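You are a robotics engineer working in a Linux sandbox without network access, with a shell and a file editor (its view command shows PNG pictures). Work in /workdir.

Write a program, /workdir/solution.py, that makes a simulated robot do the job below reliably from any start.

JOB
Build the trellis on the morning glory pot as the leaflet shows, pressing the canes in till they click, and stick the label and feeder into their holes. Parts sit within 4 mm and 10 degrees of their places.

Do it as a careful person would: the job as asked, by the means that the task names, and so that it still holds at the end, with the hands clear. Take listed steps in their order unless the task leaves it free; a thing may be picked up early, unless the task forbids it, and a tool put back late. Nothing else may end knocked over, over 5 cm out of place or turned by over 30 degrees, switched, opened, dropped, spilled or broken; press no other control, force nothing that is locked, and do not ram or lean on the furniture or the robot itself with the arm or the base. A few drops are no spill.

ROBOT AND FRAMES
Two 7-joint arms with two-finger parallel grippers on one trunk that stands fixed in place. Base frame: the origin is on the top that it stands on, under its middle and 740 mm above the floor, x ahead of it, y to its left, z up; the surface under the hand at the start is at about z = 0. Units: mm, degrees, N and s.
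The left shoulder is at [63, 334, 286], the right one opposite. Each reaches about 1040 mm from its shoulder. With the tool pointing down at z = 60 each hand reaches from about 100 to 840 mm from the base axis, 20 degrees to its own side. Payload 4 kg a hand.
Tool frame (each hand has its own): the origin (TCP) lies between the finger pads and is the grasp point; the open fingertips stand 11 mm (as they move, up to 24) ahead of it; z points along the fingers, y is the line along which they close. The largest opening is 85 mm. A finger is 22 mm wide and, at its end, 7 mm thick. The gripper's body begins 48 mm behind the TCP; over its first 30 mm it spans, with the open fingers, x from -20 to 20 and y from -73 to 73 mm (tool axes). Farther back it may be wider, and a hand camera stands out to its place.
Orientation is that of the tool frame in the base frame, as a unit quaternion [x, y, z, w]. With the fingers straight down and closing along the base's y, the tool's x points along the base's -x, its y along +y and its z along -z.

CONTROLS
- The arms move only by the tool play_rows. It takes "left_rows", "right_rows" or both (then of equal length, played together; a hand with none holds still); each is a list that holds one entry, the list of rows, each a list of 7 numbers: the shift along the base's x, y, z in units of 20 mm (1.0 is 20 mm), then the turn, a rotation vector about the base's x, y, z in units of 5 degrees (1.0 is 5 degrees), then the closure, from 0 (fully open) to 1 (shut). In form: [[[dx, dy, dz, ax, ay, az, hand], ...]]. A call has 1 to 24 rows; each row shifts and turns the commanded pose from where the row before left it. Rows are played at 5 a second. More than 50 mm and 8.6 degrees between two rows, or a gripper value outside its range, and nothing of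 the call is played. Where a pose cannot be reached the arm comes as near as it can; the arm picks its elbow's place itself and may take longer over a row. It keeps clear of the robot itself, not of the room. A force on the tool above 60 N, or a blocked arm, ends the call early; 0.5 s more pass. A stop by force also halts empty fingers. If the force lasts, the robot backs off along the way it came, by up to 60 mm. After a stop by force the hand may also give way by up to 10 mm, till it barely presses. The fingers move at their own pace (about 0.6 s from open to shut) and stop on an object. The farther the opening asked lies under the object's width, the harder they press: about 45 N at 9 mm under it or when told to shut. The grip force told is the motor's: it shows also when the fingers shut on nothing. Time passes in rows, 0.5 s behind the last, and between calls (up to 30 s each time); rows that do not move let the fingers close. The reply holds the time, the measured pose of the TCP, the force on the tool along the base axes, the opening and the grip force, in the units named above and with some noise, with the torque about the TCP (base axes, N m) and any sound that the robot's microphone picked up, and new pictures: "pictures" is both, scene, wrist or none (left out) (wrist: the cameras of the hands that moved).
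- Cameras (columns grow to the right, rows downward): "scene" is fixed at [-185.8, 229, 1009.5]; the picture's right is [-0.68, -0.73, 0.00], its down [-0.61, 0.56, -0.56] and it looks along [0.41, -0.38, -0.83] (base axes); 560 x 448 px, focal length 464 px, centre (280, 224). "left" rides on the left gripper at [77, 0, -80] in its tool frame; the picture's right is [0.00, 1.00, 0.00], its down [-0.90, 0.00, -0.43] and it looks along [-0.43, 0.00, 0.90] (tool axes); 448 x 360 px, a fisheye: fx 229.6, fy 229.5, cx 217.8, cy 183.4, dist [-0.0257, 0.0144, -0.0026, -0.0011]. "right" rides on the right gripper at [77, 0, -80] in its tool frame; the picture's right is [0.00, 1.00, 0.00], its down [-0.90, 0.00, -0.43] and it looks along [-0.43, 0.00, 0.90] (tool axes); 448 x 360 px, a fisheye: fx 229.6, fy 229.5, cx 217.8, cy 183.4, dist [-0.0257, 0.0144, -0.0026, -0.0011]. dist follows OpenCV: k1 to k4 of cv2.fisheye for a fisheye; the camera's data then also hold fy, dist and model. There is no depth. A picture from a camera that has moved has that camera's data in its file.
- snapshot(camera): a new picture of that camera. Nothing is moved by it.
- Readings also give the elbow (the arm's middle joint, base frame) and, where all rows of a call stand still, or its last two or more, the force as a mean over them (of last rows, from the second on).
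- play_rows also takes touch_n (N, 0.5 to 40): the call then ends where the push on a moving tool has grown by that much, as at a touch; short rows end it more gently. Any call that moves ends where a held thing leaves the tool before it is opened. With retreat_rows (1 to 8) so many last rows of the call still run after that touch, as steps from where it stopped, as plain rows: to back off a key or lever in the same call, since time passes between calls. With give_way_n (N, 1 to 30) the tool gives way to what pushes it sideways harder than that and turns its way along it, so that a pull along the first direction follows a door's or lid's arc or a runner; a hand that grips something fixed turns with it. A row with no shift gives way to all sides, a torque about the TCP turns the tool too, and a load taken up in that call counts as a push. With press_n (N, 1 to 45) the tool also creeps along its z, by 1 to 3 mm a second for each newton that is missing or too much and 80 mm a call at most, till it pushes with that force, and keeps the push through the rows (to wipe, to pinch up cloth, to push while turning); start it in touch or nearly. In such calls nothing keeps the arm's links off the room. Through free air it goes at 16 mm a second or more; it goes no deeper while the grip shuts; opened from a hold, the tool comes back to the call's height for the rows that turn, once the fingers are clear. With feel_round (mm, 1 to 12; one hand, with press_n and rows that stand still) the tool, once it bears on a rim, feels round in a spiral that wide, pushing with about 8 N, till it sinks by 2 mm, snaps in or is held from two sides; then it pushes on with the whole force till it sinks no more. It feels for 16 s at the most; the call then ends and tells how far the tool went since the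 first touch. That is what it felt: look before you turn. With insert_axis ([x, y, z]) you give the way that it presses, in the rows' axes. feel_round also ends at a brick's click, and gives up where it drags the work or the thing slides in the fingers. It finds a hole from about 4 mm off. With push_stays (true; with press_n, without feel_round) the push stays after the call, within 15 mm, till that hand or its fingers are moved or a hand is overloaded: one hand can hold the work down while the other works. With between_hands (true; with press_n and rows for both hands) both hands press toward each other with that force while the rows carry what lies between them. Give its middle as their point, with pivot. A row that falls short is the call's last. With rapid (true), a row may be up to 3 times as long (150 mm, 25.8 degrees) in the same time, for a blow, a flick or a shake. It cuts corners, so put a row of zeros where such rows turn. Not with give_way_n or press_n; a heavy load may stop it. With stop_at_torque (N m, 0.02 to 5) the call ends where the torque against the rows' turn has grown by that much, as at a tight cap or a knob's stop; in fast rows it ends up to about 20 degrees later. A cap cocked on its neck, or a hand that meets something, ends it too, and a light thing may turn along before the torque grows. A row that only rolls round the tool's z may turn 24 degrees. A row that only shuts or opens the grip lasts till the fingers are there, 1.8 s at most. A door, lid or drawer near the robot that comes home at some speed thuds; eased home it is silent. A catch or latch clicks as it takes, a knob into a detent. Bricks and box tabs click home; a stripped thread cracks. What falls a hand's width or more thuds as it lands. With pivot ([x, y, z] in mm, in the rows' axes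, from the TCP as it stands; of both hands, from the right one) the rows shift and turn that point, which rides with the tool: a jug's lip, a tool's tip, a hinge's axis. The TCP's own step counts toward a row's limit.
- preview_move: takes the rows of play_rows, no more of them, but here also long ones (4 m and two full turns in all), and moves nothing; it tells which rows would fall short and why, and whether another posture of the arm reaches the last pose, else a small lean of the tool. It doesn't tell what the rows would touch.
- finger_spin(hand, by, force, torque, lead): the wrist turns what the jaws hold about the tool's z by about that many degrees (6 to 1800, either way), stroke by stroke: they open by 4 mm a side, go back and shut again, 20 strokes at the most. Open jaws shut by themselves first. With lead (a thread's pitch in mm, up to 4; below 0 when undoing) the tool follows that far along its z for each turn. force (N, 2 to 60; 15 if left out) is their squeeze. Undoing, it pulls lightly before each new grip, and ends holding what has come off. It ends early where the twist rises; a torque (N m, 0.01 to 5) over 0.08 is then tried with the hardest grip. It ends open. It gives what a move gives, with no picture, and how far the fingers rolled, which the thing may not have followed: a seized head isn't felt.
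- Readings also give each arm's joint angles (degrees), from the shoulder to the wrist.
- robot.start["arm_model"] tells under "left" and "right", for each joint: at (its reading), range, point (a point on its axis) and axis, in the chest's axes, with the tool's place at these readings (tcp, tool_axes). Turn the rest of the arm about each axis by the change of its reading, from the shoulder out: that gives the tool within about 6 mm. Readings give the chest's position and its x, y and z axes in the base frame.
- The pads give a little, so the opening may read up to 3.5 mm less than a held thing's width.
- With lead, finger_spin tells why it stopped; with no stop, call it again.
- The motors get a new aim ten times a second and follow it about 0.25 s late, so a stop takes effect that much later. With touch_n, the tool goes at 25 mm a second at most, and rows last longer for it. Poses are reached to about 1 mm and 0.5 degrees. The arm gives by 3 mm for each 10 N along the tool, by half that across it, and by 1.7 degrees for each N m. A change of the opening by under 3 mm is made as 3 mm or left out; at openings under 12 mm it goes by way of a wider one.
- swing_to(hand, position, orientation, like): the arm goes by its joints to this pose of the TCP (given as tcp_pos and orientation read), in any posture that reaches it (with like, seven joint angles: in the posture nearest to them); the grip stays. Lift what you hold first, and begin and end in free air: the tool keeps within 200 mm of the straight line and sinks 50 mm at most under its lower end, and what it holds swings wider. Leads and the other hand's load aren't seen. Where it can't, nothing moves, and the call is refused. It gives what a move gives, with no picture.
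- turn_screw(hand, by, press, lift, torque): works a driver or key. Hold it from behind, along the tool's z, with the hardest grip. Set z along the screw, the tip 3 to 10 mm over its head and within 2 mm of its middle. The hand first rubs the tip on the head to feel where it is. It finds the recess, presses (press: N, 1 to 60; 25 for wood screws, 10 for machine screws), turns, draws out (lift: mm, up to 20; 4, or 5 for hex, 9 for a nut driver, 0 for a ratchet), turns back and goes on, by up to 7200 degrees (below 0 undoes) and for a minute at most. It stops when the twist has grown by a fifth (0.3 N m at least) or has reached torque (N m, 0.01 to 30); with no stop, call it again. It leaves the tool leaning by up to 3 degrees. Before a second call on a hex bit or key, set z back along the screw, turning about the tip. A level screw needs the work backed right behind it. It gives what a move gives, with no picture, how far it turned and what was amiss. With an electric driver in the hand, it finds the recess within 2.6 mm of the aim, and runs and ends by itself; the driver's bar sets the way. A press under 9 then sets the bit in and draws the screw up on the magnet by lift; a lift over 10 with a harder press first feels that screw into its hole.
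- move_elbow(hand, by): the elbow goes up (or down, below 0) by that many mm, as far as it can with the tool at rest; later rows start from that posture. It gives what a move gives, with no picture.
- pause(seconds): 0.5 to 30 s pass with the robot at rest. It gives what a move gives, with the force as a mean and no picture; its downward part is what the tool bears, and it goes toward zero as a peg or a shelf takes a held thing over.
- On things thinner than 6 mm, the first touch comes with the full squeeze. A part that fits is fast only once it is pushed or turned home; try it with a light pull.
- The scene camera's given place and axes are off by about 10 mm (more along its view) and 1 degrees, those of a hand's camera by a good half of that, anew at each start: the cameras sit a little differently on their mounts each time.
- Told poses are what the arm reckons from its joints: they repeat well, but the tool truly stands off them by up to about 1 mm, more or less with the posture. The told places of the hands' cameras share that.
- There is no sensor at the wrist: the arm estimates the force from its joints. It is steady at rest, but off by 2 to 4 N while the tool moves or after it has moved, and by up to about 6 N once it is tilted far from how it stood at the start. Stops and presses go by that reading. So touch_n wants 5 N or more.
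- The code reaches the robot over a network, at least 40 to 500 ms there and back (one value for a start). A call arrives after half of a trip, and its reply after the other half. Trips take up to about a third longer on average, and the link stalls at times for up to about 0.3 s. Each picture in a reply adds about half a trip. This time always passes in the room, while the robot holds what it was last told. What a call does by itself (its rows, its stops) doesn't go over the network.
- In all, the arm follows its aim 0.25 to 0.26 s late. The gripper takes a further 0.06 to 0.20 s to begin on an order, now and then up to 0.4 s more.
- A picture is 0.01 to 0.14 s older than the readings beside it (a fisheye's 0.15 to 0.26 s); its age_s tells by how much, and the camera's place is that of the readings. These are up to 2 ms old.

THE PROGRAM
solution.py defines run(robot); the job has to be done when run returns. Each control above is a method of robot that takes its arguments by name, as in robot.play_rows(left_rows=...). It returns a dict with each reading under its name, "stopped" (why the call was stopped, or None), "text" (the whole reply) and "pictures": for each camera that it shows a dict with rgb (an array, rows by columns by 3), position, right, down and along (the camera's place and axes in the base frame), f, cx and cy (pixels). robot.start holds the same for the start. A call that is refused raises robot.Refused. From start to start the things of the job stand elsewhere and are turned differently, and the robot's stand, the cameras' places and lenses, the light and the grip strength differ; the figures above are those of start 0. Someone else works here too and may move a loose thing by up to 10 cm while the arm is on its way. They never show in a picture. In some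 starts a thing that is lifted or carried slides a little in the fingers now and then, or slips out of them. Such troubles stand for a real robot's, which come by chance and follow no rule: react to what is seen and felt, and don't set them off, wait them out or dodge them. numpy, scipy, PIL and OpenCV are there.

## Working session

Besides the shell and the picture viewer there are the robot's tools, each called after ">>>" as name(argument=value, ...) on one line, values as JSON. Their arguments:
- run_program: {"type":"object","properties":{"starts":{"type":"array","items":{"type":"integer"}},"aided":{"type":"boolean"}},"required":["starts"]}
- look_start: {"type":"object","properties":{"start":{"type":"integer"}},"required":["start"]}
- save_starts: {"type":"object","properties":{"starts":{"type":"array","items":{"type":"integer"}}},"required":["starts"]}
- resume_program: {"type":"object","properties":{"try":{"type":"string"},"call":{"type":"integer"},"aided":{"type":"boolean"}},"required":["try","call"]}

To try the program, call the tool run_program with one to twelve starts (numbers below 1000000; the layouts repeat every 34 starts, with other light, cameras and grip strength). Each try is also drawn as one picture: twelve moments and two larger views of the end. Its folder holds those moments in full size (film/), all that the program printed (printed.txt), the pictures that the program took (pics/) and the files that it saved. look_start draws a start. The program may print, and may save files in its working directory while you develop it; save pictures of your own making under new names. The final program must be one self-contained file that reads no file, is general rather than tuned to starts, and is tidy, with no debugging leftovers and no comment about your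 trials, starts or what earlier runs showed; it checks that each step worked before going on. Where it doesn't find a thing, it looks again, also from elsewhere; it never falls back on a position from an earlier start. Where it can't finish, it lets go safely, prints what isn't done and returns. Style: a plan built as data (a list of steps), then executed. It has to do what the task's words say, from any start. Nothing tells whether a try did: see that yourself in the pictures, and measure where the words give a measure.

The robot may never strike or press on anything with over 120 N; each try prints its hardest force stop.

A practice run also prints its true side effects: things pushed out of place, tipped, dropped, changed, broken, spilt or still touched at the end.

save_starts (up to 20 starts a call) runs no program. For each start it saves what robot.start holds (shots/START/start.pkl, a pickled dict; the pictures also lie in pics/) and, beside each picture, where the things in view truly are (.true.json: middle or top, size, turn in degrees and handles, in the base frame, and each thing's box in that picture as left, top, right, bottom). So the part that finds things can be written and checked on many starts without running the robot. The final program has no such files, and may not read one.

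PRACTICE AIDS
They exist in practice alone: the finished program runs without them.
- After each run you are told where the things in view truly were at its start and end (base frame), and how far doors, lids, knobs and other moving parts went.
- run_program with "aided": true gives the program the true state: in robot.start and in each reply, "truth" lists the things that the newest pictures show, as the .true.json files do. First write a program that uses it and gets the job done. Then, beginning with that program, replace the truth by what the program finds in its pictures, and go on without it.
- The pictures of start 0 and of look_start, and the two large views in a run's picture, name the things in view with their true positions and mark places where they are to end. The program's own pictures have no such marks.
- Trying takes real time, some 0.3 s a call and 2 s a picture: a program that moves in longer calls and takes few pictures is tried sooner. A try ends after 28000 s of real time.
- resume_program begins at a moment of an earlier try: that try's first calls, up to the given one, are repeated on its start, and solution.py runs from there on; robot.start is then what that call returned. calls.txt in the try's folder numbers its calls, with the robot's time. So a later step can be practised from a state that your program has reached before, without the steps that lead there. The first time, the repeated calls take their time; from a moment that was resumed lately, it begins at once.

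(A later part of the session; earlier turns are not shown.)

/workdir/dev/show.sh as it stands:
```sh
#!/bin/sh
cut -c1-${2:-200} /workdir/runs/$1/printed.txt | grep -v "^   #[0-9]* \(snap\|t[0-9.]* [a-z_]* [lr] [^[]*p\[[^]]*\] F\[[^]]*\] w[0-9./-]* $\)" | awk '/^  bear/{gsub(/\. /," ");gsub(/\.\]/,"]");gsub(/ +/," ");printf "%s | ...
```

>>> run_program(starts=[0,1,3,8,15,10], aided=true)

```text
start 0: the program ran to its end; ended at 277 s after 102 calls; force stops 0; side effects: mg label is still touched; picture: runs/034_start0/film.png
truly, at the start (base frame, mm): yellow hoop middle [232.0, -464.0, 6.0], turned 179.0 degrees; red hoop middle [478.0, -571.0, 6.0], turned 86.0 degrees; plant label middle [507.0, -265.0, 51.0], turned -71.0 degrees; plant feeder middle [527.0, -323.0, 62.0], turned -71.0 degrees; green cane middle [199.0, 114.0, 17.0], turned 155.0 degrees; green cane middle [237.0, 96.0, 17.0], turned -25.0 degrees; green cane middle [277.0, 77.0, 17.0], turned -25.0 degrees; green cane middle [317.0, 59.0, 17.0], turned -25.0 degrees; trellis leaflet middle [520.0, 57.0, 133.0], turned -87.0 degrees; label block middle [517.0, -293.0, 18.0], turned -71.0 degrees; morning glory pot middle [305.0, -210.0, 106.0], turned -90.0 degrees; cane rest middle [257.0, 84.0, 8.0], turned -115.0 degrees
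truly, at the end (base frame, mm): yellow hoop middle [232.0, -464.0, 6.0], turned 179.0 degrees; red hoop middle [478.0, -571.0, 6.0], turned 86.0 degrees; plant label middle [262.0, -189.0, 196.0], turned 90.0 degrees; plant feeder middle [527.0, -323.0, 62.0], turned -71.0 degrees; green cane middle [199.0, 114.0, 17.0], turned 155.0 degrees; green cane middle [237.0, 96.0, 17.0], turned -25.0 degrees; green cane middle [277.0, 77.0, 17.0], turned -25.0 degrees; green cane middle [317.0, 59.0, 17.0], turned -25.0 degrees; morning glory pot middle [305.0, -210.0, 106.0], turned -90.0 degrees; trellis leaflet middle [520.0, 57.0, 133.0], turned -87.0 degrees; cane rest middle [257.0, 84.0, 8.0], turned -115.0 degrees; label block middle [517.0, -293.0, 18.0], turned -71.0 degrees
=== step 0 at call 0: find the pot and the parts
   #5 snap left
   #10 snap left
   #15 snap left
   #21 snap left
  fit0 calibrate pot sup 0.85 v884 moved [-2.87  4.93 -0.04  0.    0.   -0.22] at [ 306.06 -208.45  105.96] err [ 1.06  1.55 -0.04] yaw 0.1/-90.0 tilt 0.0/0
   #28 snap right
   #33 snap right
   #37 snap right
   #42 snap right
  fit1 calibrate pot sup 0.85 v872 moved [-1.96 -1.92  0.02  0.   -0.   -0.05] at [ 304.11 -210.38  106.02] err [-0.89 -0.38  0.02] yaw 0.0/-90.0 tilt 0.0/0
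=== step 1 at call 42: stick the label into its slot
   #46 snap right
   #47 t138.2 play_ r  p[480.8, -289.6, 158.3] F[1.6, 1.3, 1.9] w23.9/0.1 
   #50 t147.0 play_ r {'touch_n': 8.0} p[510.1, -269.9, 145.7] F[1.0, 0.6, 2.3] w23.9/0.1 
   #52 snap right
  fit2 refine label sup 0.51 v80 moved [-1.68 -0.19  0.18  0.16  0.15  0.41] at [ 506.95 -264.17   49.67] err [-0.05  0.83 -1.33] yaw 19.7/-71.0 tilt 0.4/0
   #53 t150.5 play_ r  p[509.6, -271.1, 131.0] F[-0.7, 1.1, 3.0] w23.9/0.1 
   #54 t153.0 play_ r {'touch_n': 8.0} p[509.2, -270.9, 95.5] F[0.4, 0.0, 2.7] w23.9/0.0 
   #55 t154.6 play_ r  p[509.4, -271.0, 95.9] F[-1.4, 0.3, 2.8] w3.2/40.3 
   #56 t156.8 play_ r  p[509.0, -271.3, 136.3] F[-0.5, 0.6, 0.7] w3.2/39.8 
   #57 t158.5 play_ r  p[509.5, -271.5, 217.1] F[-0.3, 1.6, 1.4] w3.2/40.2 
   #62 t170.8 play_ r {'touch_n': 8.0} p[261.8, -183.6, 209.1] F[-0.7, -1.6, 0.2] w3.2/39.9 
   #63 t172.8 play_ l  p[225.0, 615.8, 539.6] F[0.7, -1.1, 1.2] w85.3/0.0 
   #73 snap left
   #86 snap left
   #88 snap right
  fit27 measure pot sup 0.85 v624 moved [ 0.03  0.06 -0.    0.   -0.   -0.01] at [ 305.44 -208.7   105.98] err [ 0.44  1.3  -0.02] yaw 0.0/-90.0 tilt 0.0/0
  fit27 measure label sup 0.42 v125 moved [ 0.09 11.63 -4.07 15.86  0.28 -0.8 ] at [ 261.87 -187.75  164.23] err [-0.13  1.25  0.23] yaw 179.2/90.0 tilt 0.4/0
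stick the label into its slot: the label can't be made out in the hand
   #91 t257.5 play_ r  p[261.6, -183.3, 212.7] F[-3.6, 0.4, 0.8] w3.2/40.3 
   #92 t259.6 play_ r {'touch_n': 8.0} p[261.7, -183.6, 241.7] F[-1.3, 1.2, -0.2] w3.2/39.5 
stick the label into its slot: the left hand has no free way
stick the label into its slot: the left hand has no free way
stick the label into its slot: the left hand has no free way
stick the label into its slot: the left hand has no free way
stick the label into its slot: the left hand has no free way
RESULT GAVE UP at stick the label into its slot real 363s cpu 32s

start 1: the program ran to its end; ended at 1388 s after 643 calls; force stops 0; side effects: none; picture: runs/034_start1/film.png
truly, at the start (base frame, mm): yellow hoop middle [252.0, -212.0, 6.0], turned 18.0 degrees; red hoop middle [527.0, -224.0, 6.0], turned -148.0 degrees; plant label middle [571.0, 65.0, 51.0], turned -71.0 degrees; plant feeder middle [591.0, 6.0, 62.0], turned -71.0 degrees; green cane middle [259.0, 377.0, 17.0], turned 180.0 degrees; green cane middle [301.0, 377.0, 17.0], turned 0.0 degrees; green cane middle [345.0, 377.0, 17.0], turned 0.0 degrees; green cane middle [389.0, 377.0, 17.0], turned 0.0 degrees; trellis leaflet middle [561.0, 475.0, 133.0], turned -81.0 degrees; morning glory pot middle [355.0, 90.0, 106.0], turned -90.0 degrees; cane rest middle [324.0, 374.0, 8.0], turned -90.0 degrees; label block middle [581.0, 36.0, 18.0], turned -71.0 degrees
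truly, at the end (base frame, mm): yellow hoop middle [354.0, 90.0, 226.0], turned 90.0 degrees; red hoop middle [355.0, 90.0, 346.0], turned 0.0 degrees; plant label middle [314.0, 110.0, 115.0], turned -90.0 degrees; plant feeder middle [331.0, 55.0, 126.0], turned -138.0 degrees; green cane middle [421.0, 23.0, 223.0], turned 77.0 degrees; green cane middle [422.0, 156.0, 223.0], turned -37.0 degrees; green cane middle [289.0, 157.0, 223.0], turned -90.0 degrees; green cane middle [288.0, 24.0, 223.0], turned 102.0 degrees
p right
  fit112 measure tips sup 0.57 v268 moved [-0.45  0.44 -0.06 -0.    0.    0.12] at [355.51  90.8  105.94] err [ 0.51  0.8  -0.06] yaw -0.1/-90.0 tilt 0.0/0
  fit112 measure red sup 0.85 v288 moved [-0.86  0.89 -0.56  0.47  0.13  0.06] at [356.83  89.47 383.21] err [0.83 0.47 0.21] yaw 179.8/0.0 tilt 0.5/0
   #594 t1309.4 play_ r  p[354.2, -2.4, 399.1] F[-2.1, 0.0, 1.9] w7.2/58.5 
   #595 t1310.6 play_ r  p[355.3, -2.8, 396.5] F[-1.4, 0.4, 0.7] w7.2/58.7 
   #596 t1311.8 play_ r  p[355.0, -2.6, 394.1] F[-1.8, 0.9, 1.3] w7.2/58.8 
   #597 t1312.9 play_ r  p[354.2, -2.1, 391.8] F[-1.2, 0.2, 1.1] w7.2/58.5 
   #598 t1314.0 play_ r  p[354.8, -2.6, 388.3] F[0.1, 0.4, 1.0] w7.2/58.3 
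  steered error [ 0.05 -0.05 -0.41 -0.05  0.03 -0.11] aim [ 0.2  -0.22  0.12 -0.11 -0.08 -0.09]
   #599 t1315.7 play_ r {'touch_n': 8.0} p[355.0, -2.3, 380.0] F[-2.9, 0.6, 4.0] w7.2/58.1 
   #601 snap left
   #603 snap right
  fit113 eyes tips sup 0.52 v122 moved [-1.03  0.35 -0.88 -0.   -0.   -0.14] at [354.93  90.7  105.12] err [-0.07  0.7  -0.88] yaw -0.3/-90.0 tilt 0.0/0
  fit113 eyes [-0.6  0.2 -5.7] [ 0.6 -0.1 -5.5] [ 0.3  0.1 -2.6] [-0.3 -0.3 -2.9] red sup 0.94 v183 moved [ 0.64  0.56  0.22 -0.95 -0.1  -0.01] at [355.38  90.49 360.93] err [0.38 0.49 0.93] yaw 179.8/0.0 tilt 1.2/1
   #604 t1321.4 play_ r  p[354.9, -2.8, 377.8] F[0.8, 1.2, 0.8] w18.0/0.1 
   #605 t1323.3 play_ r  p[354.1, -3.6, 447.8] F[-3.3, 0.0, 1.3] w18.0/0.2 
=== step 10 at call 605: push the red hoop down to the shoulders
  pairs [(8, [0, 15]), (25, [0, 15]), (26, [0, 15]), (28, [0, 15]), (38, [0, 15]), (51, [15, 0]), (54, [0, 15])]
   #609 t1335.1 play_ l  p[288.7, 90.5, 486.4] F[0.4, 1.2, -0.5] w40.4/0.0 
   #611 t1340.4 play_ r  p[390.5, -329.8, 539.7] F[-1.4, 2.0, 2.6] w40.0/0.0 
   #616 t1351.8 play_ l {'touch_n': 8.0} p[356.0, 181.1, 396.6] F[0.4, 0.9, 0.0] w40.4/0.1 
   #617 t1353.4 play_ r {'touch_n': 8.0} p[355.1, 4.1, 398.7] F[0.1, 2.0, 1.6] w40.0/0.1 
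  bear [22.5 22.3] [0. 0.]
  bear [16.8 16.2] [-0.  1.]
  bear [11.3 11.4] [0. 2.]
  bear [5.3 6.1] [-0.  2.]
  bear [5.3 5.8] [2. 5.]
  bear [4.4 5.9] [ 5. 11.]
  bear [4.1 5.9] [ 8. 15.]
  bear [3.2 4.6] [ 9. 18.]
  bear [1.5 2.1] [ 9. 17.]
  bear [0.4 0.1] [11. 18.]
  bear [ 0.3 -0.1] [15. 21.]
   #631 snap right
  fit114 seated red sup 0.92 v92 moved [ 1.04  0.28  0.07 -0.02 -0.06  0.15] at [354.36  90.33 346.07] err [-0.64  0.33  0.07] yaw 180.0/0.0 tilt 0.1/0
=== step 11 at call 631: take the hands clear
RESULT DONE real 1720s cpu 96s

start 3: the program ran to its end; ended at 1732 s after 803 calls; force stops 1, the hardest at 73 N; side effects: none; picture: runs/034_start3/film.png
truly, at the start (base frame, mm): yellow hoop middle [177.0, -683.0, 6.0], turned 108.0 degrees; red hoop middle [562.0, -1009.0, 6.0], turned 139.0 degrees; plant label middle [547.0, -748.0, 51.0], turned -116.0 degrees; plant feeder middle [520.0, -803.0, 62.0], turned -116.0 degrees; green cane middle [210.0, -346.0, 17.0], turned -172.0 degrees; green cane middle [251.0, -340.0, 17.0], turned 8.0 degrees; green cane middle [295.0, -334.0, 17.0], turned 8.0 degrees; green cane middle [338.0, -327.0, 17.0], turned 8.0 degrees; morning glory pot middle [405.0, -610.0, 106.0], turned -90.0 degrees; trellis leaflet middle [598.0, -263.0, 133.0], turned -77.0 degrees; cane rest middle [274.0, -339.0, 8.0], turned -82.0 degrees
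truly, at the end (base frame, mm): yellow hoop middle [315.0, -623.0, 230.0], turned -24.0 degrees; red hoop middle [276.0, -543.0, 162.0], turned 93.0 degrees; plant label middle [350.0, -591.0, 115.0], turned 158.0 degrees; plant feeder middle [293.0, -589.0, 126.0], turned 166.0 degrees; green cane middle [403.0, -588.0, 223.0], turned -83.0 degrees; green cane middle [350.0, -710.0, 223.0], turned -54.0 degrees; green cane middle [280.0, -536.0, 223.0], turned -83.0 degrees; green cane middle [228.0, -658.0, 223.0], turned -85.0 degrees; folded green shorts middle [325.0, 218.0, 24.0], turned -89.0 degrees
ht
   #663 snap right
   #667 snap right
   #673 snap left
   #677 snap left
   #681 snap left
   #685 snap left
thread the red hoop on the tips: the red is not to be seen
   #693 snap right
   #696 snap right
  MOVED yellow hoop [367.0, -627.0, 230.0] -7.0 -> [366.0, -630.0, 230.0] -3.0 3
  MOVED plant label [394.0, -587.0, 115.0] 173.0 -> [387.0, -590.0, 115.0] 177.0 1
  MOVED plant feeder [336.0, -598.0, 126.0] -177.0 -> [330.0, -604.0, 126.0] -174.0 1
  MOVED morning glory pot [367.0, -627.0, 106.0] 174.0 -> [365.0, -630.0, 106.0] 177.0 0
   #699 snap right
  MOVED yellow hoop [366.0, -630.0, 230.0] -3.0 -> [358.0, -626.0, 230.0] -11.0 3
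  MOVED plant feeder [330.0, -604.0, 126.0] -174.0 -> [327.0, -594.0, 126.0] 178.0 3
  MOVED morning glory pot [365.0, -630.0, 106.0] 177.0 -> [358.0, -626.0, 106.0] 169.0 0
   #702 snap right
   #706 snap right
   #710 snap right
   #713 snap right
   #717 snap right
   #721 snap right
   #725 snap right
   #731 snap left
   #735 snap left
   #739 snap left
   #743 snap left
thread the red hoop on the tips: the red is not to be seen
  MOVED yellow hoop [358.0, -626.0, 230.0] -11.0 -> [349.0, -632.0, 230.0] -1.0 3
  MOVED plant label [385.0, -589.0, 115.0] 169.0 -> [369.0, -590.0, 115.0] 179.0 1
  MOVED plant feeder [327.0, -594.0, 126.0] 178.0 -> [312.0, -609.0, 126.0] -172.0 2
  MOVED morning glory pot [358.0, -626.0, 106.0] 169.0 -> [349.0, -632.0, 106.0] 179.0 0
   #751 snap right
   #754 snap right
   #757 snap right
  MOVED yellow hoop [349.0, -632.0, 230.0] -1.0 -> [281.0, -513.0, 233.0] -24.0 30
  MOVED plant label [370.0, -590.0, 115.0] 179.0 -> [334.0, -537.0, 123.0] 157.0 33
  MOVED plant feeder [312.0, -609.0, 126.0] -172.0 -> [275.0, -524.0, 120.0] 165.0 32
  MOVED morning glory pot [349.0, -632.0, 106.0] 179.0 -> [298.0, -569.0, 123.0] 156.0 28
   #760 snap right
  MOVED yellow hoop [281.0, -514.0, 233.0] -24.0 -> [315.0, -623.0, 230.0] -24.0 3
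  MOVED plant label [334.0, -538.0, 123.0] 157.0 -> [350.0, -591.0, 115.0] 158.0 2
  MOVED plant feeder [275.0, -525.0, 120.0] 165.0 -> [293.0, -589.0, 126.0] 166.0 4
  MOVED morning glory pot [298.0, -569.0, 123.0] 156.0 -> [315.0, -623.0, 106.0] 157.0 0
   #764 snap right
   #768 snap right
   #771 snap right
   #775 snap right
   #779 snap right
   #783 snap right
   #789 snap left
   #793 snap left
   #797 snap left
   #801 snap left
thread the red hoop on the tips: the red is not to be seen
RESULT GAVE UP at thread the red hoop on the tips real 2121s cpu 142s

start 8: the program ran to its end; ended at 849 s after 382 calls; force stops 0; side effects: mg low is still touched; picture: runs/034_start8/film.png
truly, at the start (base frame, mm): yellow hoop middle [279.0, -160.0, 6.0], turned -67.0 degrees; red hoop middle [569.0, -300.0, 6.0], turned 165.0 degrees; plant label middle [566.0, -62.0, 51.0], turned -93.0 degrees; plant feeder middle [562.0, -124.0, 62.0], turned -93.0 degrees; green cane middle [241.0, 399.0, 17.0], turned -157.0 degrees; green cane middle [280.0, 415.0, 17.0], turned 23.0 degrees; green cane middle [320.0, 432.0, 17.0], turned 23.0 degrees; green cane middle [361.0, 449.0, 17.0], turned 23.0 degrees; trellis leaflet middle [553.0, 435.0, 133.0], turned -90.0 degrees; morning glory pot middle [405.0, 90.0, 106.0], turned -90.0 degrees; cane rest middle [302.0, 422.0, 8.0], turned -67.0 degrees; label block middle [565.0, -92.0, 18.0], turned -93.0 degrees
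truly, at the end (base frame, mm): yellow hoop middle [262.0, -90.0, 126.0], turned -64.0 degrees; red hoop middle [569.0, -300.0, 6.0], turned 165.0 degrees; plant label middle [362.0, 110.0, 115.0], turned -90.0 degrees; plant feeder middle [381.0, 54.0, 126.0], turned -141.0 degrees; green cane middle [339.0, 156.0, 223.0], turned -85.0 degrees; green cane middle [471.0, 157.0, 223.0], turned -76.0 degrees; green cane middle [339.0, 24.0, 223.0], turned 119.0 degrees; green cane middle [472.0, 24.0, 223.0], turned -93.0 degrees; morning glory pot middle [405.0, 90.0, 106.0], turned -90.0 degrees; label block middle [565.0, -92.0, 18.0], turned -93.0 degrees
5, 4.0] w10.7/43.6 
   #329 t740.9 play_ l  p[339.6, 173.6, 280.4] F[-0.2, 0.3, 9.2] w10.7/44.3 
   #330 t742.3 play_ l  p[339.0, 173.5, 280.1] F[-0.4, 1.3, 15.0] w10.7/44.4 
   #331 t743.8 play_ l  p[339.5, 173.4, 279.3] F[1.2, 1.8, 18.0] w10.7/44.3 ['heard: snap']
   #332 t744.9 play_ l  p[339.9, 173.3, 279.3] F[0.2, -2.0, 0.2] w10.7/43.7 
   #333 t746.4 play_ l  p[339.5, 174.3, 278.3] F[-1.1, 0.1, -1.9] w22.1/0.1 
   #334 t748.2 play_ l  p[347.0, 245.3, 277.3] F[-4.7, 0.0, -2.1] w22.1/0.0 
   #336 snap right
  fit64 seated cane sup 1.00 v40 moved [ 0.15  0.06 -0.   -0.99 -0.46  0.  ] at [336.07 155.87 222.43] err [-2.93 -0.13 -0.57] yaw 104.7/-85.0 tilt 1.1/0
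=== step 7 at call 336: thread the yellow hoop on the canes
   #347 snap right
   #348 t783.8 play_ r  p[264.1, -106.6, 168.8] F[0.9, 2.2, 1.9] w24.4/0.0 
   #350 t790.8 play_ r {'touch_n': 8.0} p[369.3, -134.3, 74.9] F[0.3, 4.3, 2.6] w24.4/0.1 
   #352 snap right
  fit65 refine yellow sup 0.01 v162 moved [-0.   -0.   -0.02  0.    0.   -0.  ] at [ 279.44 -160.39    5.73] err [ 20.44 -67.39  -0.27] yaw 23.3/-66.0 tilt 0.1/0
thread the yellow hoop on the canes: the yellow is not as it was seen
   #355 t796.6 play_ r  p[369.7, -134.1, 79.5] F[-0.7, 2.1, 1.2] w24.4/0.1 
   #356 t800.3 play_ r {'touch_n': 8.0} p[370.0, -133.7, 145.4] F[0.4, 2.8, -0.2] w24.4/0.1 
   #359 snap right
   #360 t810.2 play_ r  p[319.6, -120.6, 169.0] F[2.1, 1.5, 1.8] w24.4/0.1 
   #365 t822.0 play_ r {'touch_n': 8.0} p[210.8, -12.6, 75.5] F[0.4, 1.9, 0.2] w24.4/0.1 
   #367 snap right
  fit66 refine yellow sup 0.98 v294 moved [ 0.09  0.15  0.07 -0.05 -0.03  0.03] at [259.23 -93.06   5.68] err [ 0.23 -0.06 -0.32] yaw 24.0/-66.0 tilt 0.1/0
   #368 t825.3 play_ r  p[211.0, -12.4, 60.2] F[-0.3, 3.1, 1.3] w24.4/0.0 
   #369 t827.5 play_ r {'touch_n': 8.0} p[211.4, -12.3, 25.8] F[1.4, 2.2, 0.5] w24.4/0.0 
   #370 t829.1 play_ r  p[211.3, -12.5, 25.6] F[1.4, 2.5, 1.3] w7.1/43.8 
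   #371 t831.0 play_ r  p[211.2, -12.9, 66.2] F[-1.1, 1.5, -0.6] w7.1/43.4 
   #372 t832.6 play_ r  p[211.4, -12.8, 146.2] F[0.4, 2.8, 0.4] w7.1/43.5 
thread the yellow hoop on the canes: the right hand has no free way
thread the yellow hoop on the canes: the right hand has no free way
thread the yellow hoop on the canes: the right hand has no free way
thread the yellow hoop on the canes: the right hand has no free way
thread the yellow hoop on the canes: the right hand has no free way
RESULT GAVE UP at thread the yellow hoop on the canes real 1048s cpu 81s

start 15: the program ran to its end; ended at 789 s after 354 calls; force stops 0; side effects: none; picture: runs/034_start15/film.png
truly, at the start (base frame, mm): yellow hoop middle [352.0, -209.0, 6.0], turned 90.0 degrees; red hoop middle [611.0, -295.0, 6.0], turned -103.0 degrees; plant label middle [603.0, 56.0, 51.0], turned -93.0 degrees; plant feeder middle [599.0, -6.0, 62.0], turned -93.0 degrees; green cane middle [174.0, 375.0, 17.0], turned 174.0 degrees; green cane middle [216.0, 370.0, 17.0], turned -6.0 degrees; green cane middle [259.0, 366.0, 17.0], turned -6.0 degrees; green cane middle [303.0, 361.0, 17.0], turned -6.0 degrees; morning glory pot middle [405.0, 90.0, 106.0], turned -90.0 degrees; trellis leaflet middle [581.0, 490.0, 133.0], turned -86.0 degrees; label block middle [601.0, 26.0, 18.0], turned -93.0 degrees; cane rest middle [238.0, 365.0, 8.0], turned -96.0 degrees
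truly, at the end (base frame, mm): yellow hoop middle [352.0, -209.0, 6.0], turned 90.0 degrees; red hoop middle [611.0, -295.0, 6.0], turned -103.0 degrees; green cane middle [174.0, 390.0, 17.0], turned 166.0 degrees; green cane middle [472.0, 24.0, 223.0], turned 89.0 degrees; green cane middle [259.0, 371.0, 17.0], turned -13.0 degrees; green cane middle [302.0, 360.0, 17.0], turned -14.0 degrees; cane rest middle [237.0, 373.0, 8.0], turned -103.0 degrees; morning glory pot middle [405.0, 90.0, 106.0], turned -90.0 degrees
t: the cane 2 is not between the fingers
   #302 t676.3 play_ r  p[153.8, 280.0, 32.3] F[-0.4, 1.7, 0.6] w27.6/0.0 
   #303 t677.3 play_ r  p[154.2, 279.4, 33.6] F[-0.5, 1.4, -0.3] w27.6/0.0 
   #304 t682.9 play_ r {'touch_n': 8.0} p[153.8, 279.5, 151.2] F[-1.9, 2.3, -0.3] w27.6/0.1 
   #311 snap left
   #314 t707.5 play_ r  p[390.0, -329.9, 539.7] F[-1.6, 1.2, -2.1] w27.6/0.0 
   #318 t719.5 play_ r {'touch_n': 8.0} p[152.3, 281.8, 79.2] F[0.1, 2.1, 1.0] w27.6/0.1 
   #320 snap right
  fit130 refine cane sup 0.88 v182 moved [ 0.41 -1.16  0.15 -0.38 -0.18 -0.  ] at [173.16 386.1   16.37] err [ 0.16  1.1  -0.63] yaw -100.9/169.0 tilt 90.2/90
  fit131 refine cane sup 0.77 v160 moved [ 0.99  0.04  0.9  -0.34  0.19  0.  ] at [173.96 387.    17.85] err [0.96 2.   0.85] yaw -100.9/169.0 tilt 89.8/90
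   #321 t722.5 play_ r  p[151.6, 282.2, 64.4] F[-1.8, 1.6, -0.1] w27.6/0.1 
   #322 t724.8 play_ r {'touch_n': 8.0} p[152.0, 282.6, 33.1] F[-1.3, -0.2, 5.8] w27.6/1.0 
   #323 t726.2 play_ r  p[151.6, 282.7, 32.0] F[-0.6, 0.8, 5.5] w22.0/49.1 
press cane 2 into its socket: the cane 2 is not between the fingers
   #326 t730.9 play_ r  p[151.7, 282.6, 31.9] F[-0.1, 1.1, 0.2] w27.6/0.0 
   #327 t731.9 play_ r  p[152.0, 281.9, 32.8] F[0.6, 1.7, -0.8] w27.6/0.2 
   #328 t737.5 play_ r {'touch_n': 8.0} p[152.6, 282.1, 148.5] F[-0.8, 1.7, -0.5] w27.6/0.2 
   #335 snap left
   #338 t760.5 play_ r  p[389.6, -329.8, 540.5] F[-2.5, 1.9, -1.8] w27.6/0.1 
   #342 t772.0 play_ r {'touch_n': 8.0} p[151.4, 285.1, 80.9] F[-1.3, 1.6, 0.7] w27.6/0.2 
   #344 snap right
  fit132 refine cane sup 0.93 v189 moved [ 0.57 -0.35  0.03 -0.38 -0.24  0.  ] at [173.86 388.48  17.07] err [-0.14  0.48  0.07] yaw -103.1/167.0 tilt 90.2/90
  fit133 refine cane sup 0.77 v162 moved [ 0.8  -0.88  1.29 -0.34  0.19  0.  ] at [174.65 389.66  18.35] err [0.65 1.66 1.35] yaw -103.0/167.0 tilt 89.9/90
   #345 t775.1 play_ r  p[150.3, 284.7, 65.3] F[-0.3, 2.1, 1.3] w27.6/0.0 
   #346 t777.5 play_ r {'touch_n': 8.0} p[150.2, 285.5, 33.0] F[-0.6, 0.5, 3.9] w27.6/0.6 
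   #347 t778.7 play_ r  p[149.5, 285.8, 32.4] F[-1.4, 2.5, 3.1] w22.0/51.4 
press cane 2 into its socket: the cane 2 is not between the fingers
   #350 t782.5 play_ r  p[150.0, 284.4, 30.2] F[-0.9, 1.5, 1.0] w27.6/0.1 
   #351 t783.5 play_ r  p[151.1, 285.0, 35.0] F[-0.6, 1.9, -0.9] w27.6/0.1 
   #352 t789.1 play_ r {'touch_n': 8.0} p[150.4, 285.3, 152.3] F[-2.0, 1.9, -0.3] w27.6/0.0 
RESULT GAVE UP at press cane 2 into its socket real 959s cpu 75s

start 10: the program ran to its end; ended at 1040 s after 560 calls; force stops 0; side effects: none; picture: runs/034_start10/film.png
truly, at the start (base frame, mm): yellow hoop middle [178.0, -75.0, 6.0], turned -176.0 degrees; red hoop middle [507.0, -337.0, 6.0], turned -87.0 degrees; plant label middle [440.0, -116.0, 51.0], turned -71.0 degrees; plant feeder middle [460.0, -175.0, 62.0], turned -71.0 degrees; green cane middle [245.0, 379.0, 17.0], turned -166.0 degrees; green cane middle [286.0, 390.0, 17.0], turned 14.0 degrees; green cane middle [329.0, 400.0, 17.0], turned 14.0 degrees; green cane middle [371.0, 411.0, 17.0], turned 14.0 degrees; trellis leaflet middle [543.0, 462.0, 133.0], turned -85.0 degrees; morning glory pot middle [405.0, 90.0, 106.0], turned -90.0 degrees; cane rest middle [309.0, 393.0, 8.0], turned -76.0 degrees; label block middle [450.0, -145.0, 18.0], turned -71.0 degrees
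truly, at the end (base frame, mm): yellow hoop middle [405.0, 89.0, 226.0], turned 0.0 degrees; red hoop middle [405.0, 90.0, 346.0], turned 90.0 degrees; plant label middle [363.0, 110.0, 115.0], turned -90.0 degrees; plant feeder middle [381.0, 54.0, 126.0], turned 45.0 degrees; green cane middle [339.0, 23.0, 223.0], turned 106.0 degrees; green cane middle [472.0, 156.0, 223.0], turned -77.0 degrees; green cane middle [339.0, 156.0, 223.0], turned -108.0 degrees; green cane middle [472.0, 23.0, 223.0], turned -92.0 degrees
7 v267 moved [-0.98  0.08 -0.97  0.   -0.    0.02] at [404.62  90.81 105.03] err [-0.38  0.81 -0.97] yaw 0.1/-90.0 tilt 0.0/0
  fit179 measure red sup 0.90 v301 moved [-4.8   1.54 -0.65  0.5  -0.06 -3.54] at [410.54  89.15 382.76] err [-0.46  0.15  0.76] yaw 176.3/86.0 tilt 0.7/1
   #516 t974.8 play_ r  p[394.1, -1.9, 397.7] F[1.2, 0.9, 1.5] w7.2/57.4 
   #517 t975.6 play_ r  p[394.3, -2.0, 395.5] F[1.0, 1.3, 1.3] w7.2/57.1 
   #518 t976.5 play_ r  p[394.2, -2.1, 393.3] F[0.8, 0.7, 1.2] w7.2/57.5 
   #519 t977.3 play_ r  p[394.2, -2.0, 390.0] F[0.7, 0.2, 1.4] w7.2/57.5 
   #520 t978.1 play_ r  p[394.6, -2.3, 388.4] F[0.6, 0.6, 1.5] w7.2/57.7 
  steered error [ 0.27 -0.26  0.77 -0.09 -0.15  0.4 ] aim [ 0.38 -0.12  0.36 -0.   -0.06  0.26]
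   #521 t979.4 play_ r {'touch_n': 8.0} p[394.9, -2.6, 378.0] F[0.1, 1.3, 3.8] w7.2/57.6 
   #523 snap left
   #525 snap right
  fit180 eyes tips sup 0.46 v109 moved [-1.17 -0.61  0.18  0.   -0.    0.  ] at [404.44  90.12 106.18] err [-0.56  0.12  0.18] yaw 0.0/-90.0 tilt 0.0/0
  fit180 eyes [-0.9  0.3 -8.6] [ 0.9 -0.8 -8.6] [-0.3  0.8 -5.9] [ 0.3 -0.4 -6. ] red sup 0.93 v191 moved [-0.08  0.03  0.26 -1.02 -0.25  0.09] at [404.74  90.23 358.93] err [-0.26  0.23 -0.07] yaw -179.5/90.0 tilt 1.1/1
   #526 t983.0 play_ r  p[394.8, -2.3, 376.8] F[0.6, 1.9, 0.9] w18.0/0.0 
   #527 t984.7 play_ r  p[394.4, -2.5, 447.9] F[0.9, 0.8, 0.9] w18.0/0.0 
=== step 10 at call 527: push the red hoop down to the shoulders
  pairs [(13, [0, 15]), (21, [0, 15]), (30, [0, 15]), (30, [0, 15]), (34, [0, 15]), (51, [0, 30])]
   #531 t992.1 play_ l  p[267.3, 127.5, 468.3] F[-0.5, 0.9, -1.2] w39.6/0.0 
   #535 t1006.4 play_ r  p[389.9, -329.8, 539.7] F[-0.5, 1.3, 1.8] w40.0/0.0 
   #538 t1011.8 play_ l {'touch_n': 8.0} p[404.0, 181.5, 394.5] F[-1.2, 0.2, 1.2] w39.6/0.0 
   #539 t1013.0 play_ r {'touch_n': 8.0} p[405.5, 4.1, 396.5] F[2.2, 0.8, 1.2] w40.0/0.1 
  bear [20.2 20.3] [0. 0.]
  bear [14.1 14.1] [-2. -0.]
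  bear [9.  8.8] [-1. -1.]
  bear [6.3 7.6] [-2.  1.]
  bear [5.2 5.3] [-2.  3.]
  bear [4.8 5.3] [1. 6.]
  bear [4.  5.4] [4. 9.]
  bear [3.5 5.3] [ 6. 12.]
  bear [3.2 5.5] [ 8. 16.]
  bear [2.2 3.6] [ 8. 17.]
  bear [1.1 0.9] [ 9. 18.]
  bear [-0.2  0. ] [ 9. 20.]
  bear [-0.6 -0.4] [12. 23.]
   #555 snap right
  fit181 seated red sup 0.91 v114 moved [ 0.58  0.43  0.34 -0.17  0.1  -0.67] at [404.16  89.9  346.34] err [-0.84 -0.1   0.34] yaw 179.9/90.0 tilt 0.2/0
=== step 11 at call 555: take the hands clear
RESULT DONE real 1343s cpu 97s
```

```bash
cd /workdir; for s in 1 3 8 10 15; do echo "#### $s"; dev/show.sh 034_start$s 170 | grep -v "^  fit\|^   #\|bear\|pairs\|steered\|^ \[" | head -40 | cut -c1-150; done
```

```text
#### 1
=== step 0 at call 0: find the pot and the parts
=== step 1 at call 41: stick the label into its slot
=== step 2 at call 85: stick the feeder into its hole
=== step 3 at call 135: press cane 1 into its socket
=== step 4 at call 189: press cane 2 into its socket
press cane 2 into its socket: the cane 2 doesn't go in
=== step 5 at call 309: press cane 3 into its socket
press cane 3 into its socket: the cane 3 is not between the fingers
   REFUSED swing_to it found no way there; nothing moved
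   REFUSED swing_to it found no way there; nothing moved
=== step 6 at call 394: press cane 4 into its socket
=== step 7 at call 450: thread the yellow hoop on the canes
   REFUSED swing_to it found no way there; nothing moved
   REFUSED swing_to it found no way there; nothing moved
   REFUSED swing_to it found no way there; nothing moved
=== step 8 at call 513: push the yellow hoop down to the collars
   REFUSED swing_to it found no way there; nothing moved
   REFUSED swing_to it found no way there; nothing moved
=== step 9 at call 562: thread the red hoop on the tips
=== step 10 at call 605: push the red hoop down to the shoulders
=== step 11 at call 631: take the hands clear
RESULT DONE real 1720s cpu 96s
#### 3
=== step 0 at call 0: find the pot and the parts
=== step 1 at call 41: stick the label into its slot
=== step 2 at call 89: stick the feeder into its hole
=== step 3 at call 138: press cane 1 into its socket
=== step 4 at call 186: press cane 2 into its socket
=== step 5 at call 237: press cane 3 into its socket
press cane 3 into its socket: the cane 3 or the pot has shifted
=== step 6 at call 314: press cane 4 into its socket
=== step 7 at call 361: thread the yellow hoop on the canes
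=== step 8 at call 408: push the yellow hoop down to the collars
=== step 9 at call 454: thread the red hoop on the tips
thread the red hoop on the tips: the red hoop's eyes are not over the tips
  MOVED yellow hoop [405.0, -610.0, 226.0] 90.0 -> [402.0, -606.0, 227.0] 91.0 1
  MOVED plant feeder [382.0, -647.0, 126.0] -77.0 -> [382.0, -644.0, 128.0] -76.0 1
  MOVED yellow hoop [402.0, -605.0, 227.0] 92.0 -> [405.0, -609.0, 226.0] 91.0 0
  MOVED yellow hoop [404.0, -609.0, 226.0] 90.0 -> [357.0, -651.0, 226.0] 33.0 0
  MOVED plant label [362.0, -590.0, 115.0] -89.0 -> [352.0, -605.0, 115.0] -147.0 1
  MOVED plant feeder [381.0, -646.0, 126.0] -77.0 -> [312.0, -650.0, 126.0] -135.0 3
  MOVED morning glory pot [405.0, -609.0, 106.0] -89.0 -> [358.0, -652.0, 106.0] -147.0 0
thread the red hoop on the tips: the pot is not to be seen
  MOVED yellow hoop [357.0, -651.0, 226.0] 33.0 -> [355.0, -655.0, 230.0] 30.0 3
  MOVED morning glory pot [358.0, -652.0, 106.0] -147.0 -> [356.0, -655.0, 106.0] -150.0 0
  MOVED yellow hoop [356.0, -655.0, 230.0] 30.0 -> [376.0, -673.0, 230.0] 45.0 3
  MOVED plant label [354.0, -608.0, 115.0] -150.0 -> [361.0, -628.0, 115.0] -134.0 4
  MOVED plant feeder [313.0, -650.0, 126.0] -140.0 -> [336.0, -682.0, 126.0] -125.0 3
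  MOVED morning glory pot [356.0, -655.0, 106.0] -150.0 -> [376.0, -673.0, 106.0] -134.0 0
  MOVED yellow hoop [376.0, -673.0, 230.0] 45.0 -> [386.0, -647.0, 230.0] 20.0 3
  MOVED plant label [361.0, -628.0, 115.0] -134.0 -> [392.0, -600.0, 115.0] -159.0 4
  MOVED plant feeder [336.0, -682.0, 126.0] -125.0 -> [346.0, -635.0, 126.0] -150.0 3
  MOVED morning glory pot [376.0, -673.0, 106.0] -134.0 -> [386.0, -647.0, 106.0] -159.0 0
thread the red hoop on the tips: the red is not to be seen
  MOVED yellow hoop [386.0, -647.0, 230.0] 20.0 -> [367.0, -627.0, 230.0] -7.0 3
  MOVED plant label [392.0, -600.0, 115.0] -159.0 -> [394.0, -587.0, 115.0] 173.0 4
  MOVED plant feeder [346.0, -635.0, 126.0] -150.0 -> [336.0, -598.0, 126.0] -177.0 4
  MOVED morning glory pot [386.0, -647.0, 106.0] -159.0 -> [367.0, -627.0, 106.0] 174.0 0
thread the red hoop on the tips: the red is not to be seen
  MOVED yellow hoop [367.0, -627.0, 230.0] -7.0 -> [366.0, -630.0, 230.0] -3.0 3
  MOVED plant label [394.0, -587.0, 115.0] 173.0 -> [387.0, -590.0, 115.0] 177.0 1
  MOVED plant feeder [336.0, -598.0, 126.0] -177.0 -> [330.0, -604.0, 126.0] -174.0 1
  MOVED morning glory pot [367.0, -627.0, 106.0] 174.0 -> [365.0, -630.0, 106.0] 177.0 0
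#### 8
=== step 0 at call 0: find the pot and the parts
=== step 1 at call 43: stick the label into its slot
=== step 2 at call 93: stick the feeder into its hole
=== step 3 at call 134: press cane 1 into its socket
=== step 4 at call 181: press cane 2 into its socket
=== step 5 at call 229: press cane 3 into its socket
=== step 6 at call 286: press cane 4 into its socket
=== step 7 at call 336: thread the yellow hoop on the canes
thread the yellow hoop on the canes: the yellow is not as it was seen
thread the yellow hoop on the canes: the right hand has no free way
thread the yellow hoop on the canes: the right hand has no free way
thread the yellow hoop on the canes: the right hand has no free way
thread the yellow hoop on the canes: the right hand has no free way
thread the yellow hoop on the canes: the right hand has no free way
RESULT GAVE UP at thread the yellow hoop on the canes real 1048s cpu 81s
#### 10
=== step 0 at call 0: find the pot and the parts
=== step 1 at call 39: stick the label into its slot
=== step 2 at call 82: stick the feeder into its hole
stick the feeder into its hole: the feeder can't be made out in the hand
=== step 3 at call 151: press cane 1 into its socket
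=== step 4 at call 208: press cane 2 into its socket
=== step 5 at call 292: press cane 3 into its socket
=== step 6 at call 346: press cane 4 into its socket
=== step 7 at call 392: thread the yellow hoop on the canes
=== step 8 at call 438: push the yellow hoop down to the collars
=== step 9 at call 482: thread the red hoop on the tips
=== step 10 at call 527: push the red hoop down to the shoulders
=== step 11 at call 555: take the hands clear
RESULT DONE real 1343s cpu 97s
#### 15
=== step 0 at call 0: find the pot and the parts
=== step 1 at call 41: stick the label into its slot
=== step 2 at call 85: stick the feeder into its hole
stick the feeder into its hole: the feeder can't be made out in the hand
=== step 3 at call 152: press cane 1 into its socket
   REFUSED swing_to it found no way there; nothing moved
   REFUSED swing_to it found no way there; nothing moved
=== step 4 at call 207: press cane 2 into its socket
press cane 2 into its socket: the cane 2 is not between the fingers
press cane 2 into its socket: the cane 2 is not between the fingers
press cane 2 into its socket: the cane 2 is not between the fingers
press cane 2 into its socket: the cane 2 is not between the fingers
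press cane 2 into its socket: the cane 2 is not between the fingers
press cane 2 into its socket: the cane 2 is not between the fingers
RESULT GAVE UP at press cane 2 into its socket real 959s cpu 75s
```

View /workdir/runs/034_start3/film.png

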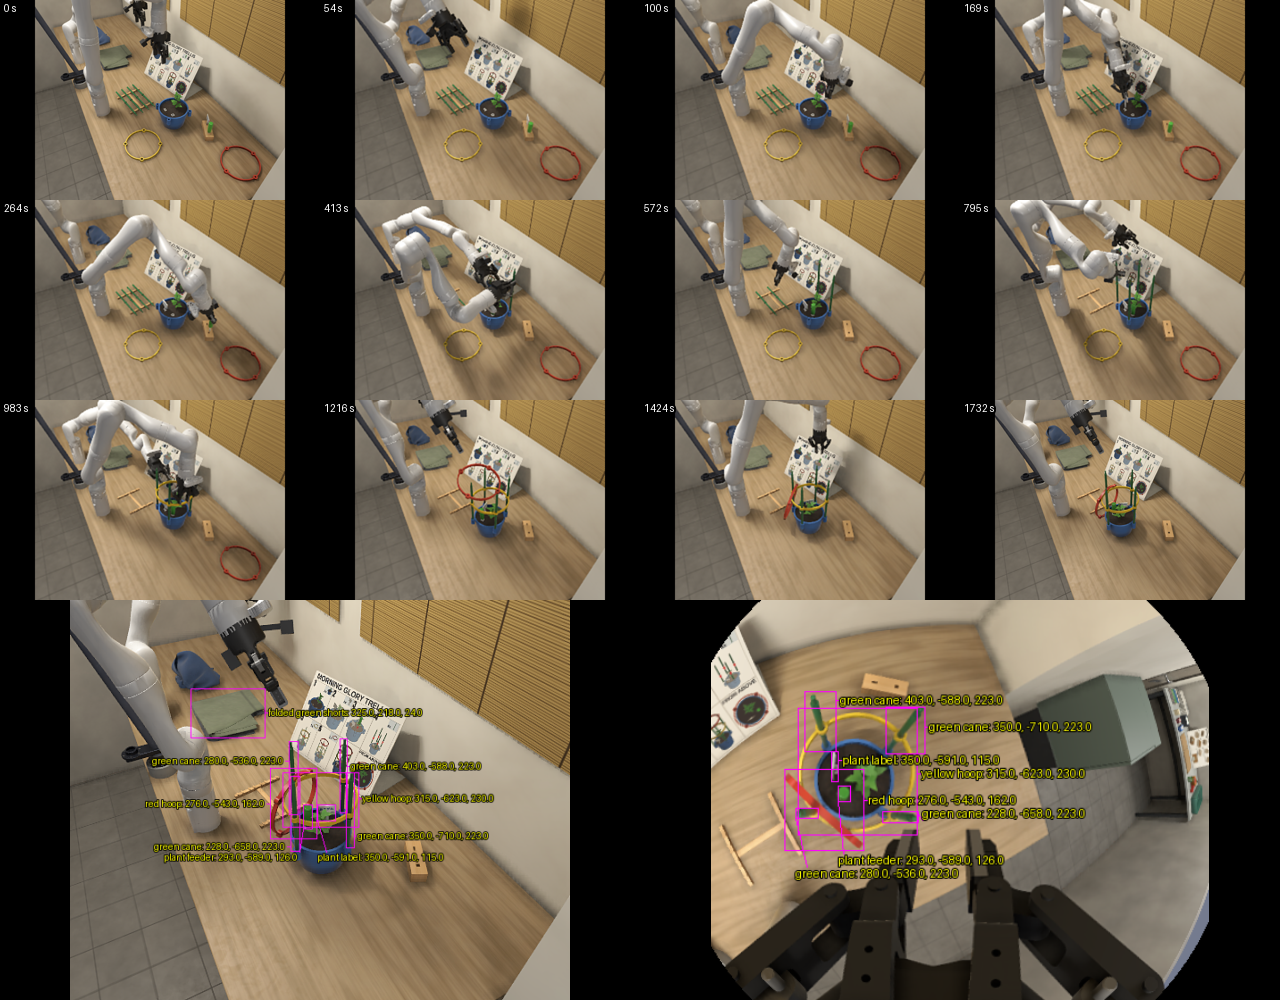

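```bash
cd /workdir; awk '/=== step 9/{p=1} p' runs/034_start3/printed.txt | head -75 | cut -c1-230
```

```text
=== step 9 at call 454: thread the red hoop on the tips
   #461 snap right
   #462 t1008.3 play_ r  p[480.6, -992.1, 157.7] F[-0.4, -1.0, 3.3] w23.9/0.1 
   #465 t1020.3 play_ r {'touch_n': 8.0} p[608.1, -927.1, 78.4] F[-0.3, -0.2, 2.9] w23.9/0.0 
   #467 snap right
  fit142 refine red sup 0.92 v209 moved [0.39 0.02 0.19 0.06 0.05 0.02] at [  563.49 -1010.49     7.11] err [ 1.49 -1.49  1.11] yaw 48.4/139.0 tilt 0.2/0
   #468 t1023.6 play_ r  p[608.3, -926.6, 63.9] F[0.2, -1.3, 3.3] w23.9/0.1 
   #469 t1026.1 play_ r {'touch_n': 8.0} p[608.5, -926.6, 28.2] F[0.7, 0.4, 3.2] w23.9/0.1 
   #470 t1027.6 play_ r  p[608.4, -926.7, 28.6] F[0.8, 0.5, 3.5] w7.1/56.3 
   #471 t1029.8 play_ r  p[608.8, -926.9, 69.2] F[0.8, -2.4, 2.0] w7.1/55.8 
   #472 t1031.5 play_ r  p[608.6, -926.5, 149.0] F[1.9, -1.1, 2.3] w7.1/56.1 
   #477 t1044.7 play_ r {'touch_n': 8.0} p[381.7, -517.9, 405.8] F[0.2, -0.5, 3.0] w6.7/55.9 
   #478 t1046.4 play_ l  p[225.5, 615.6, 540.0] F[-0.7, 1.9, -0.8] w85.3/0.0 
   #483 snap left
   #487 snap left
   #489 snap right
  fit144 measure tips sup 0.75 v272 moved [-0.13 -0.47 -0.07  0.   -0.   -0.04] at [ 404.43 -610.66  105.93] err [-0.57 -0.66 -0.07] yaw 0.0/-90.0 tilt 0.0/0
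  fit144 measure red sup 0.83 v265 moved [ 1.66 -3.02 -0.21 -4.18  0.46  2.09] at [ 406.74 -608.74  384.48] err [-0.26 -0.74  0.48] yaw 92.3/-178.0 tilt 4.3/4
   #490 t1072.4 play_ r  p[384.7, -519.7, 404.5] F[0.5, -0.9, 2.6] w6.7/56.1 
   #491 t1073.5 play_ r  p[385.0, -518.6, 401.2] F[-0.3, -1.4, 3.7] w6.7/55.8 
   #492 t1074.6 play_ r  p[384.8, -519.5, 398.8] F[-0.3, -1.1, 3.6] w6.7/55.5 
   #493 t1075.7 play_ r  p[385.2, -519.3, 396.5] F[0.7, -1.4, 4.0] w6.7/55.7 
   #494 t1076.8 play_ r  p[384.9, -519.2, 393.1] F[-0.6, -1.2, 3.4] w6.7/56.8 
  steered error [ 0.09  0.1  -0.07 -0.4  -0.26 -0.07] aim [-0.31 -0.07 -0.33 -0.16 -0.18 -0.12]
   #495 t1078.3 play_ r {'touch_n': 8.0} p[384.8, -519.3, 383.3] F[0.3, -1.1, 4.2] w6.7/55.7 
   #497 snap left
   #499 snap right
  fit145 eyes tips sup 0.58 v124 moved [ 0.52 -0.47 -0.61  0.   -0.   -0.32] at [ 405.08 -610.66  105.39] err [ 0.08 -0.66 -0.61] yaw -0.2/-90.0 tilt 0.0/0
  fit145 eyes [ 0.6 -0.3 -4.9] [1.  0.1 3.3] [-1.   0.4  3.3] [-0.6 -0.7 -5. ] red sup 0.92 v174 moved [ 0.01  0.14  4.17  0.52  2.82 -0.28] at [ 404.28 -610.65  364.56] err [ 0.28 -0.65  0.56] yaw 89.6/180.0 tilt 3.6/4
thread the red hoop on the tips: the red hoop's eyes are not over the tips
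   #502 t1086.1 play_ r  p[384.7, -519.1, 383.8] F[0.7, -2.2, -0.7] w6.7/55.6 
  MOVED yellow hoop [405.0, -610.0, 226.0] 90.0 -> [402.0, -606.0, 227.0] 91.0 1
  MOVED plant feeder [382.0, -647.0, 126.0] -77.0 -> [382.0, -644.0, 128.0] -76.0 1
   #503 t1089.2 play_ r {'touch_n': 8.0} p[384.7, -519.4, 436.6] F[0.0, -2.3, -2.6] w7.6/56.1 
  MOVED yellow hoop [402.0, -605.0, 227.0] 92.0 -> [405.0, -609.0, 226.0] 91.0 0
   #509 t1104.7 play_ r {'touch_n': 8.0} p[385.9, -519.2, 409.4] F[2.5, -1.6, 1.3] w6.3/55.7 
   #510 t1105.8 play_ l  p[225.3, 615.5, 539.6] F[-1.9, -0.1, 1.3] w85.3/0.1 
   #515 snap left
   #519 snap left
   #521 snap right
  fit147 measure tips sup 0.44 v207 moved [-0.73  0.09  0.27 -0.    0.    0.18] at [ 403.38 -609.28  106.27] err [-1.62 -0.28  0.27] yaw 0.7/-89.0 tilt 0.0/0
  fit147 measure red sup 0.84 v255 moved [ 0.66  1.86 -9.44  7.77 -3.73  0.27] at [ 404.32 -609.9   374.39] err [-0.68 -0.9   0.39] yaw 90.3/-179.0 tilt 8.5/8
  MOVED yellow hoop [404.0, -609.0, 226.0] 90.0 -> [357.0, -651.0, 226.0] 33.0 0
  MOVED plant label [362.0, -590.0, 115.0] -89.0 -> [352.0, -605.0, 115.0] -147.0 1
  MOVED plant feeder [381.0, -646.0, 126.0] -77.0 -> [312.0, -650.0, 126.0] -135.0 3
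  MOVED morning glory pot [405.0, -609.0, 106.0] -89.0 -> [358.0, -652.0, 106.0] -147.0 0
   #522 t1135.2 swing r  p[264.1, -602.5, 513.4] F[-0.9, 1.2, 0.9] w0.0/45.8 ['stopped (right hand): the held thing left the tool; the commanded pose is now the measured one']
   #527 snap left
   #530 snap left
   #533 snap left
   #536 snap left
   #540 snap left
   #543 snap left
   #546 snap left
   #550 snap left
   #554 snap left
   #558 snap left
thread the red hoop on the tips: the pot is not to be seen
   #561 t1226.0 play_ r  p[224.4, -615.6, 540.1] F[4.0, -1.3, -0.3] w23.9/0.0 
  MOVED yellow hoop [357.0, -651.0, 226.0] 33.0 -> [355.0, -655.0, 230.0] 30.0 3
  MOVED morning glory pot [358.0, -652.0, 106.0] -147.0 -> [356.0, -655.0, 106.0] -150.0 0
   #565 t1236.9 swing r  p[233.0, -690.3, 243.7] F[0.1, 1.1, -0.6] w23.9/0.1 ['stopped (right hand): the force on the tool passed its limit at 73 N (the readings are from after the stop); t']
   #574 snap left
   #580 snap right
  MOVED yellow hoop [356.0, -655.0, 230.0] 30.0 -> [376.0, -673.0, 230.0] 45.0 3
  MOVED plant label [354.0, -608.0, 115.0] -150.0 -> [361.0, -628.0, 115.0] -134.0 4
  MOVED plant feeder [313.0, -650.0, 126.0] -140.0 -> [336.0, -682.0, 126.0] -125.0 3
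  MOVED morning glory pot [356.0, -655.0, 106.0] -150.0 -> [376.0, -673.0, 106.0] -134.0 0
   #583 snap right
  MOVED yellow hoop [376.0, -673.0, 230.0] 45.0 -> [386.0, -647.0, 230.0] 20.0 3
  MOVED plant label [361.0, -628.0, 115.0] -134.0 -> [392.0, -600.0, 115.0] -159.0 4
  MOVED plant feeder [336.0, -682.0, 126.0] -125.0 -> [346.0, -635.0, 126.0] -150.0 3
  MOVED morning glory pot [376.0, -673.0, 106.0] -134.0 -> [386.0, -647.0, 106.0] -159.0 0
   #586 snap right
   #590 snap right
```

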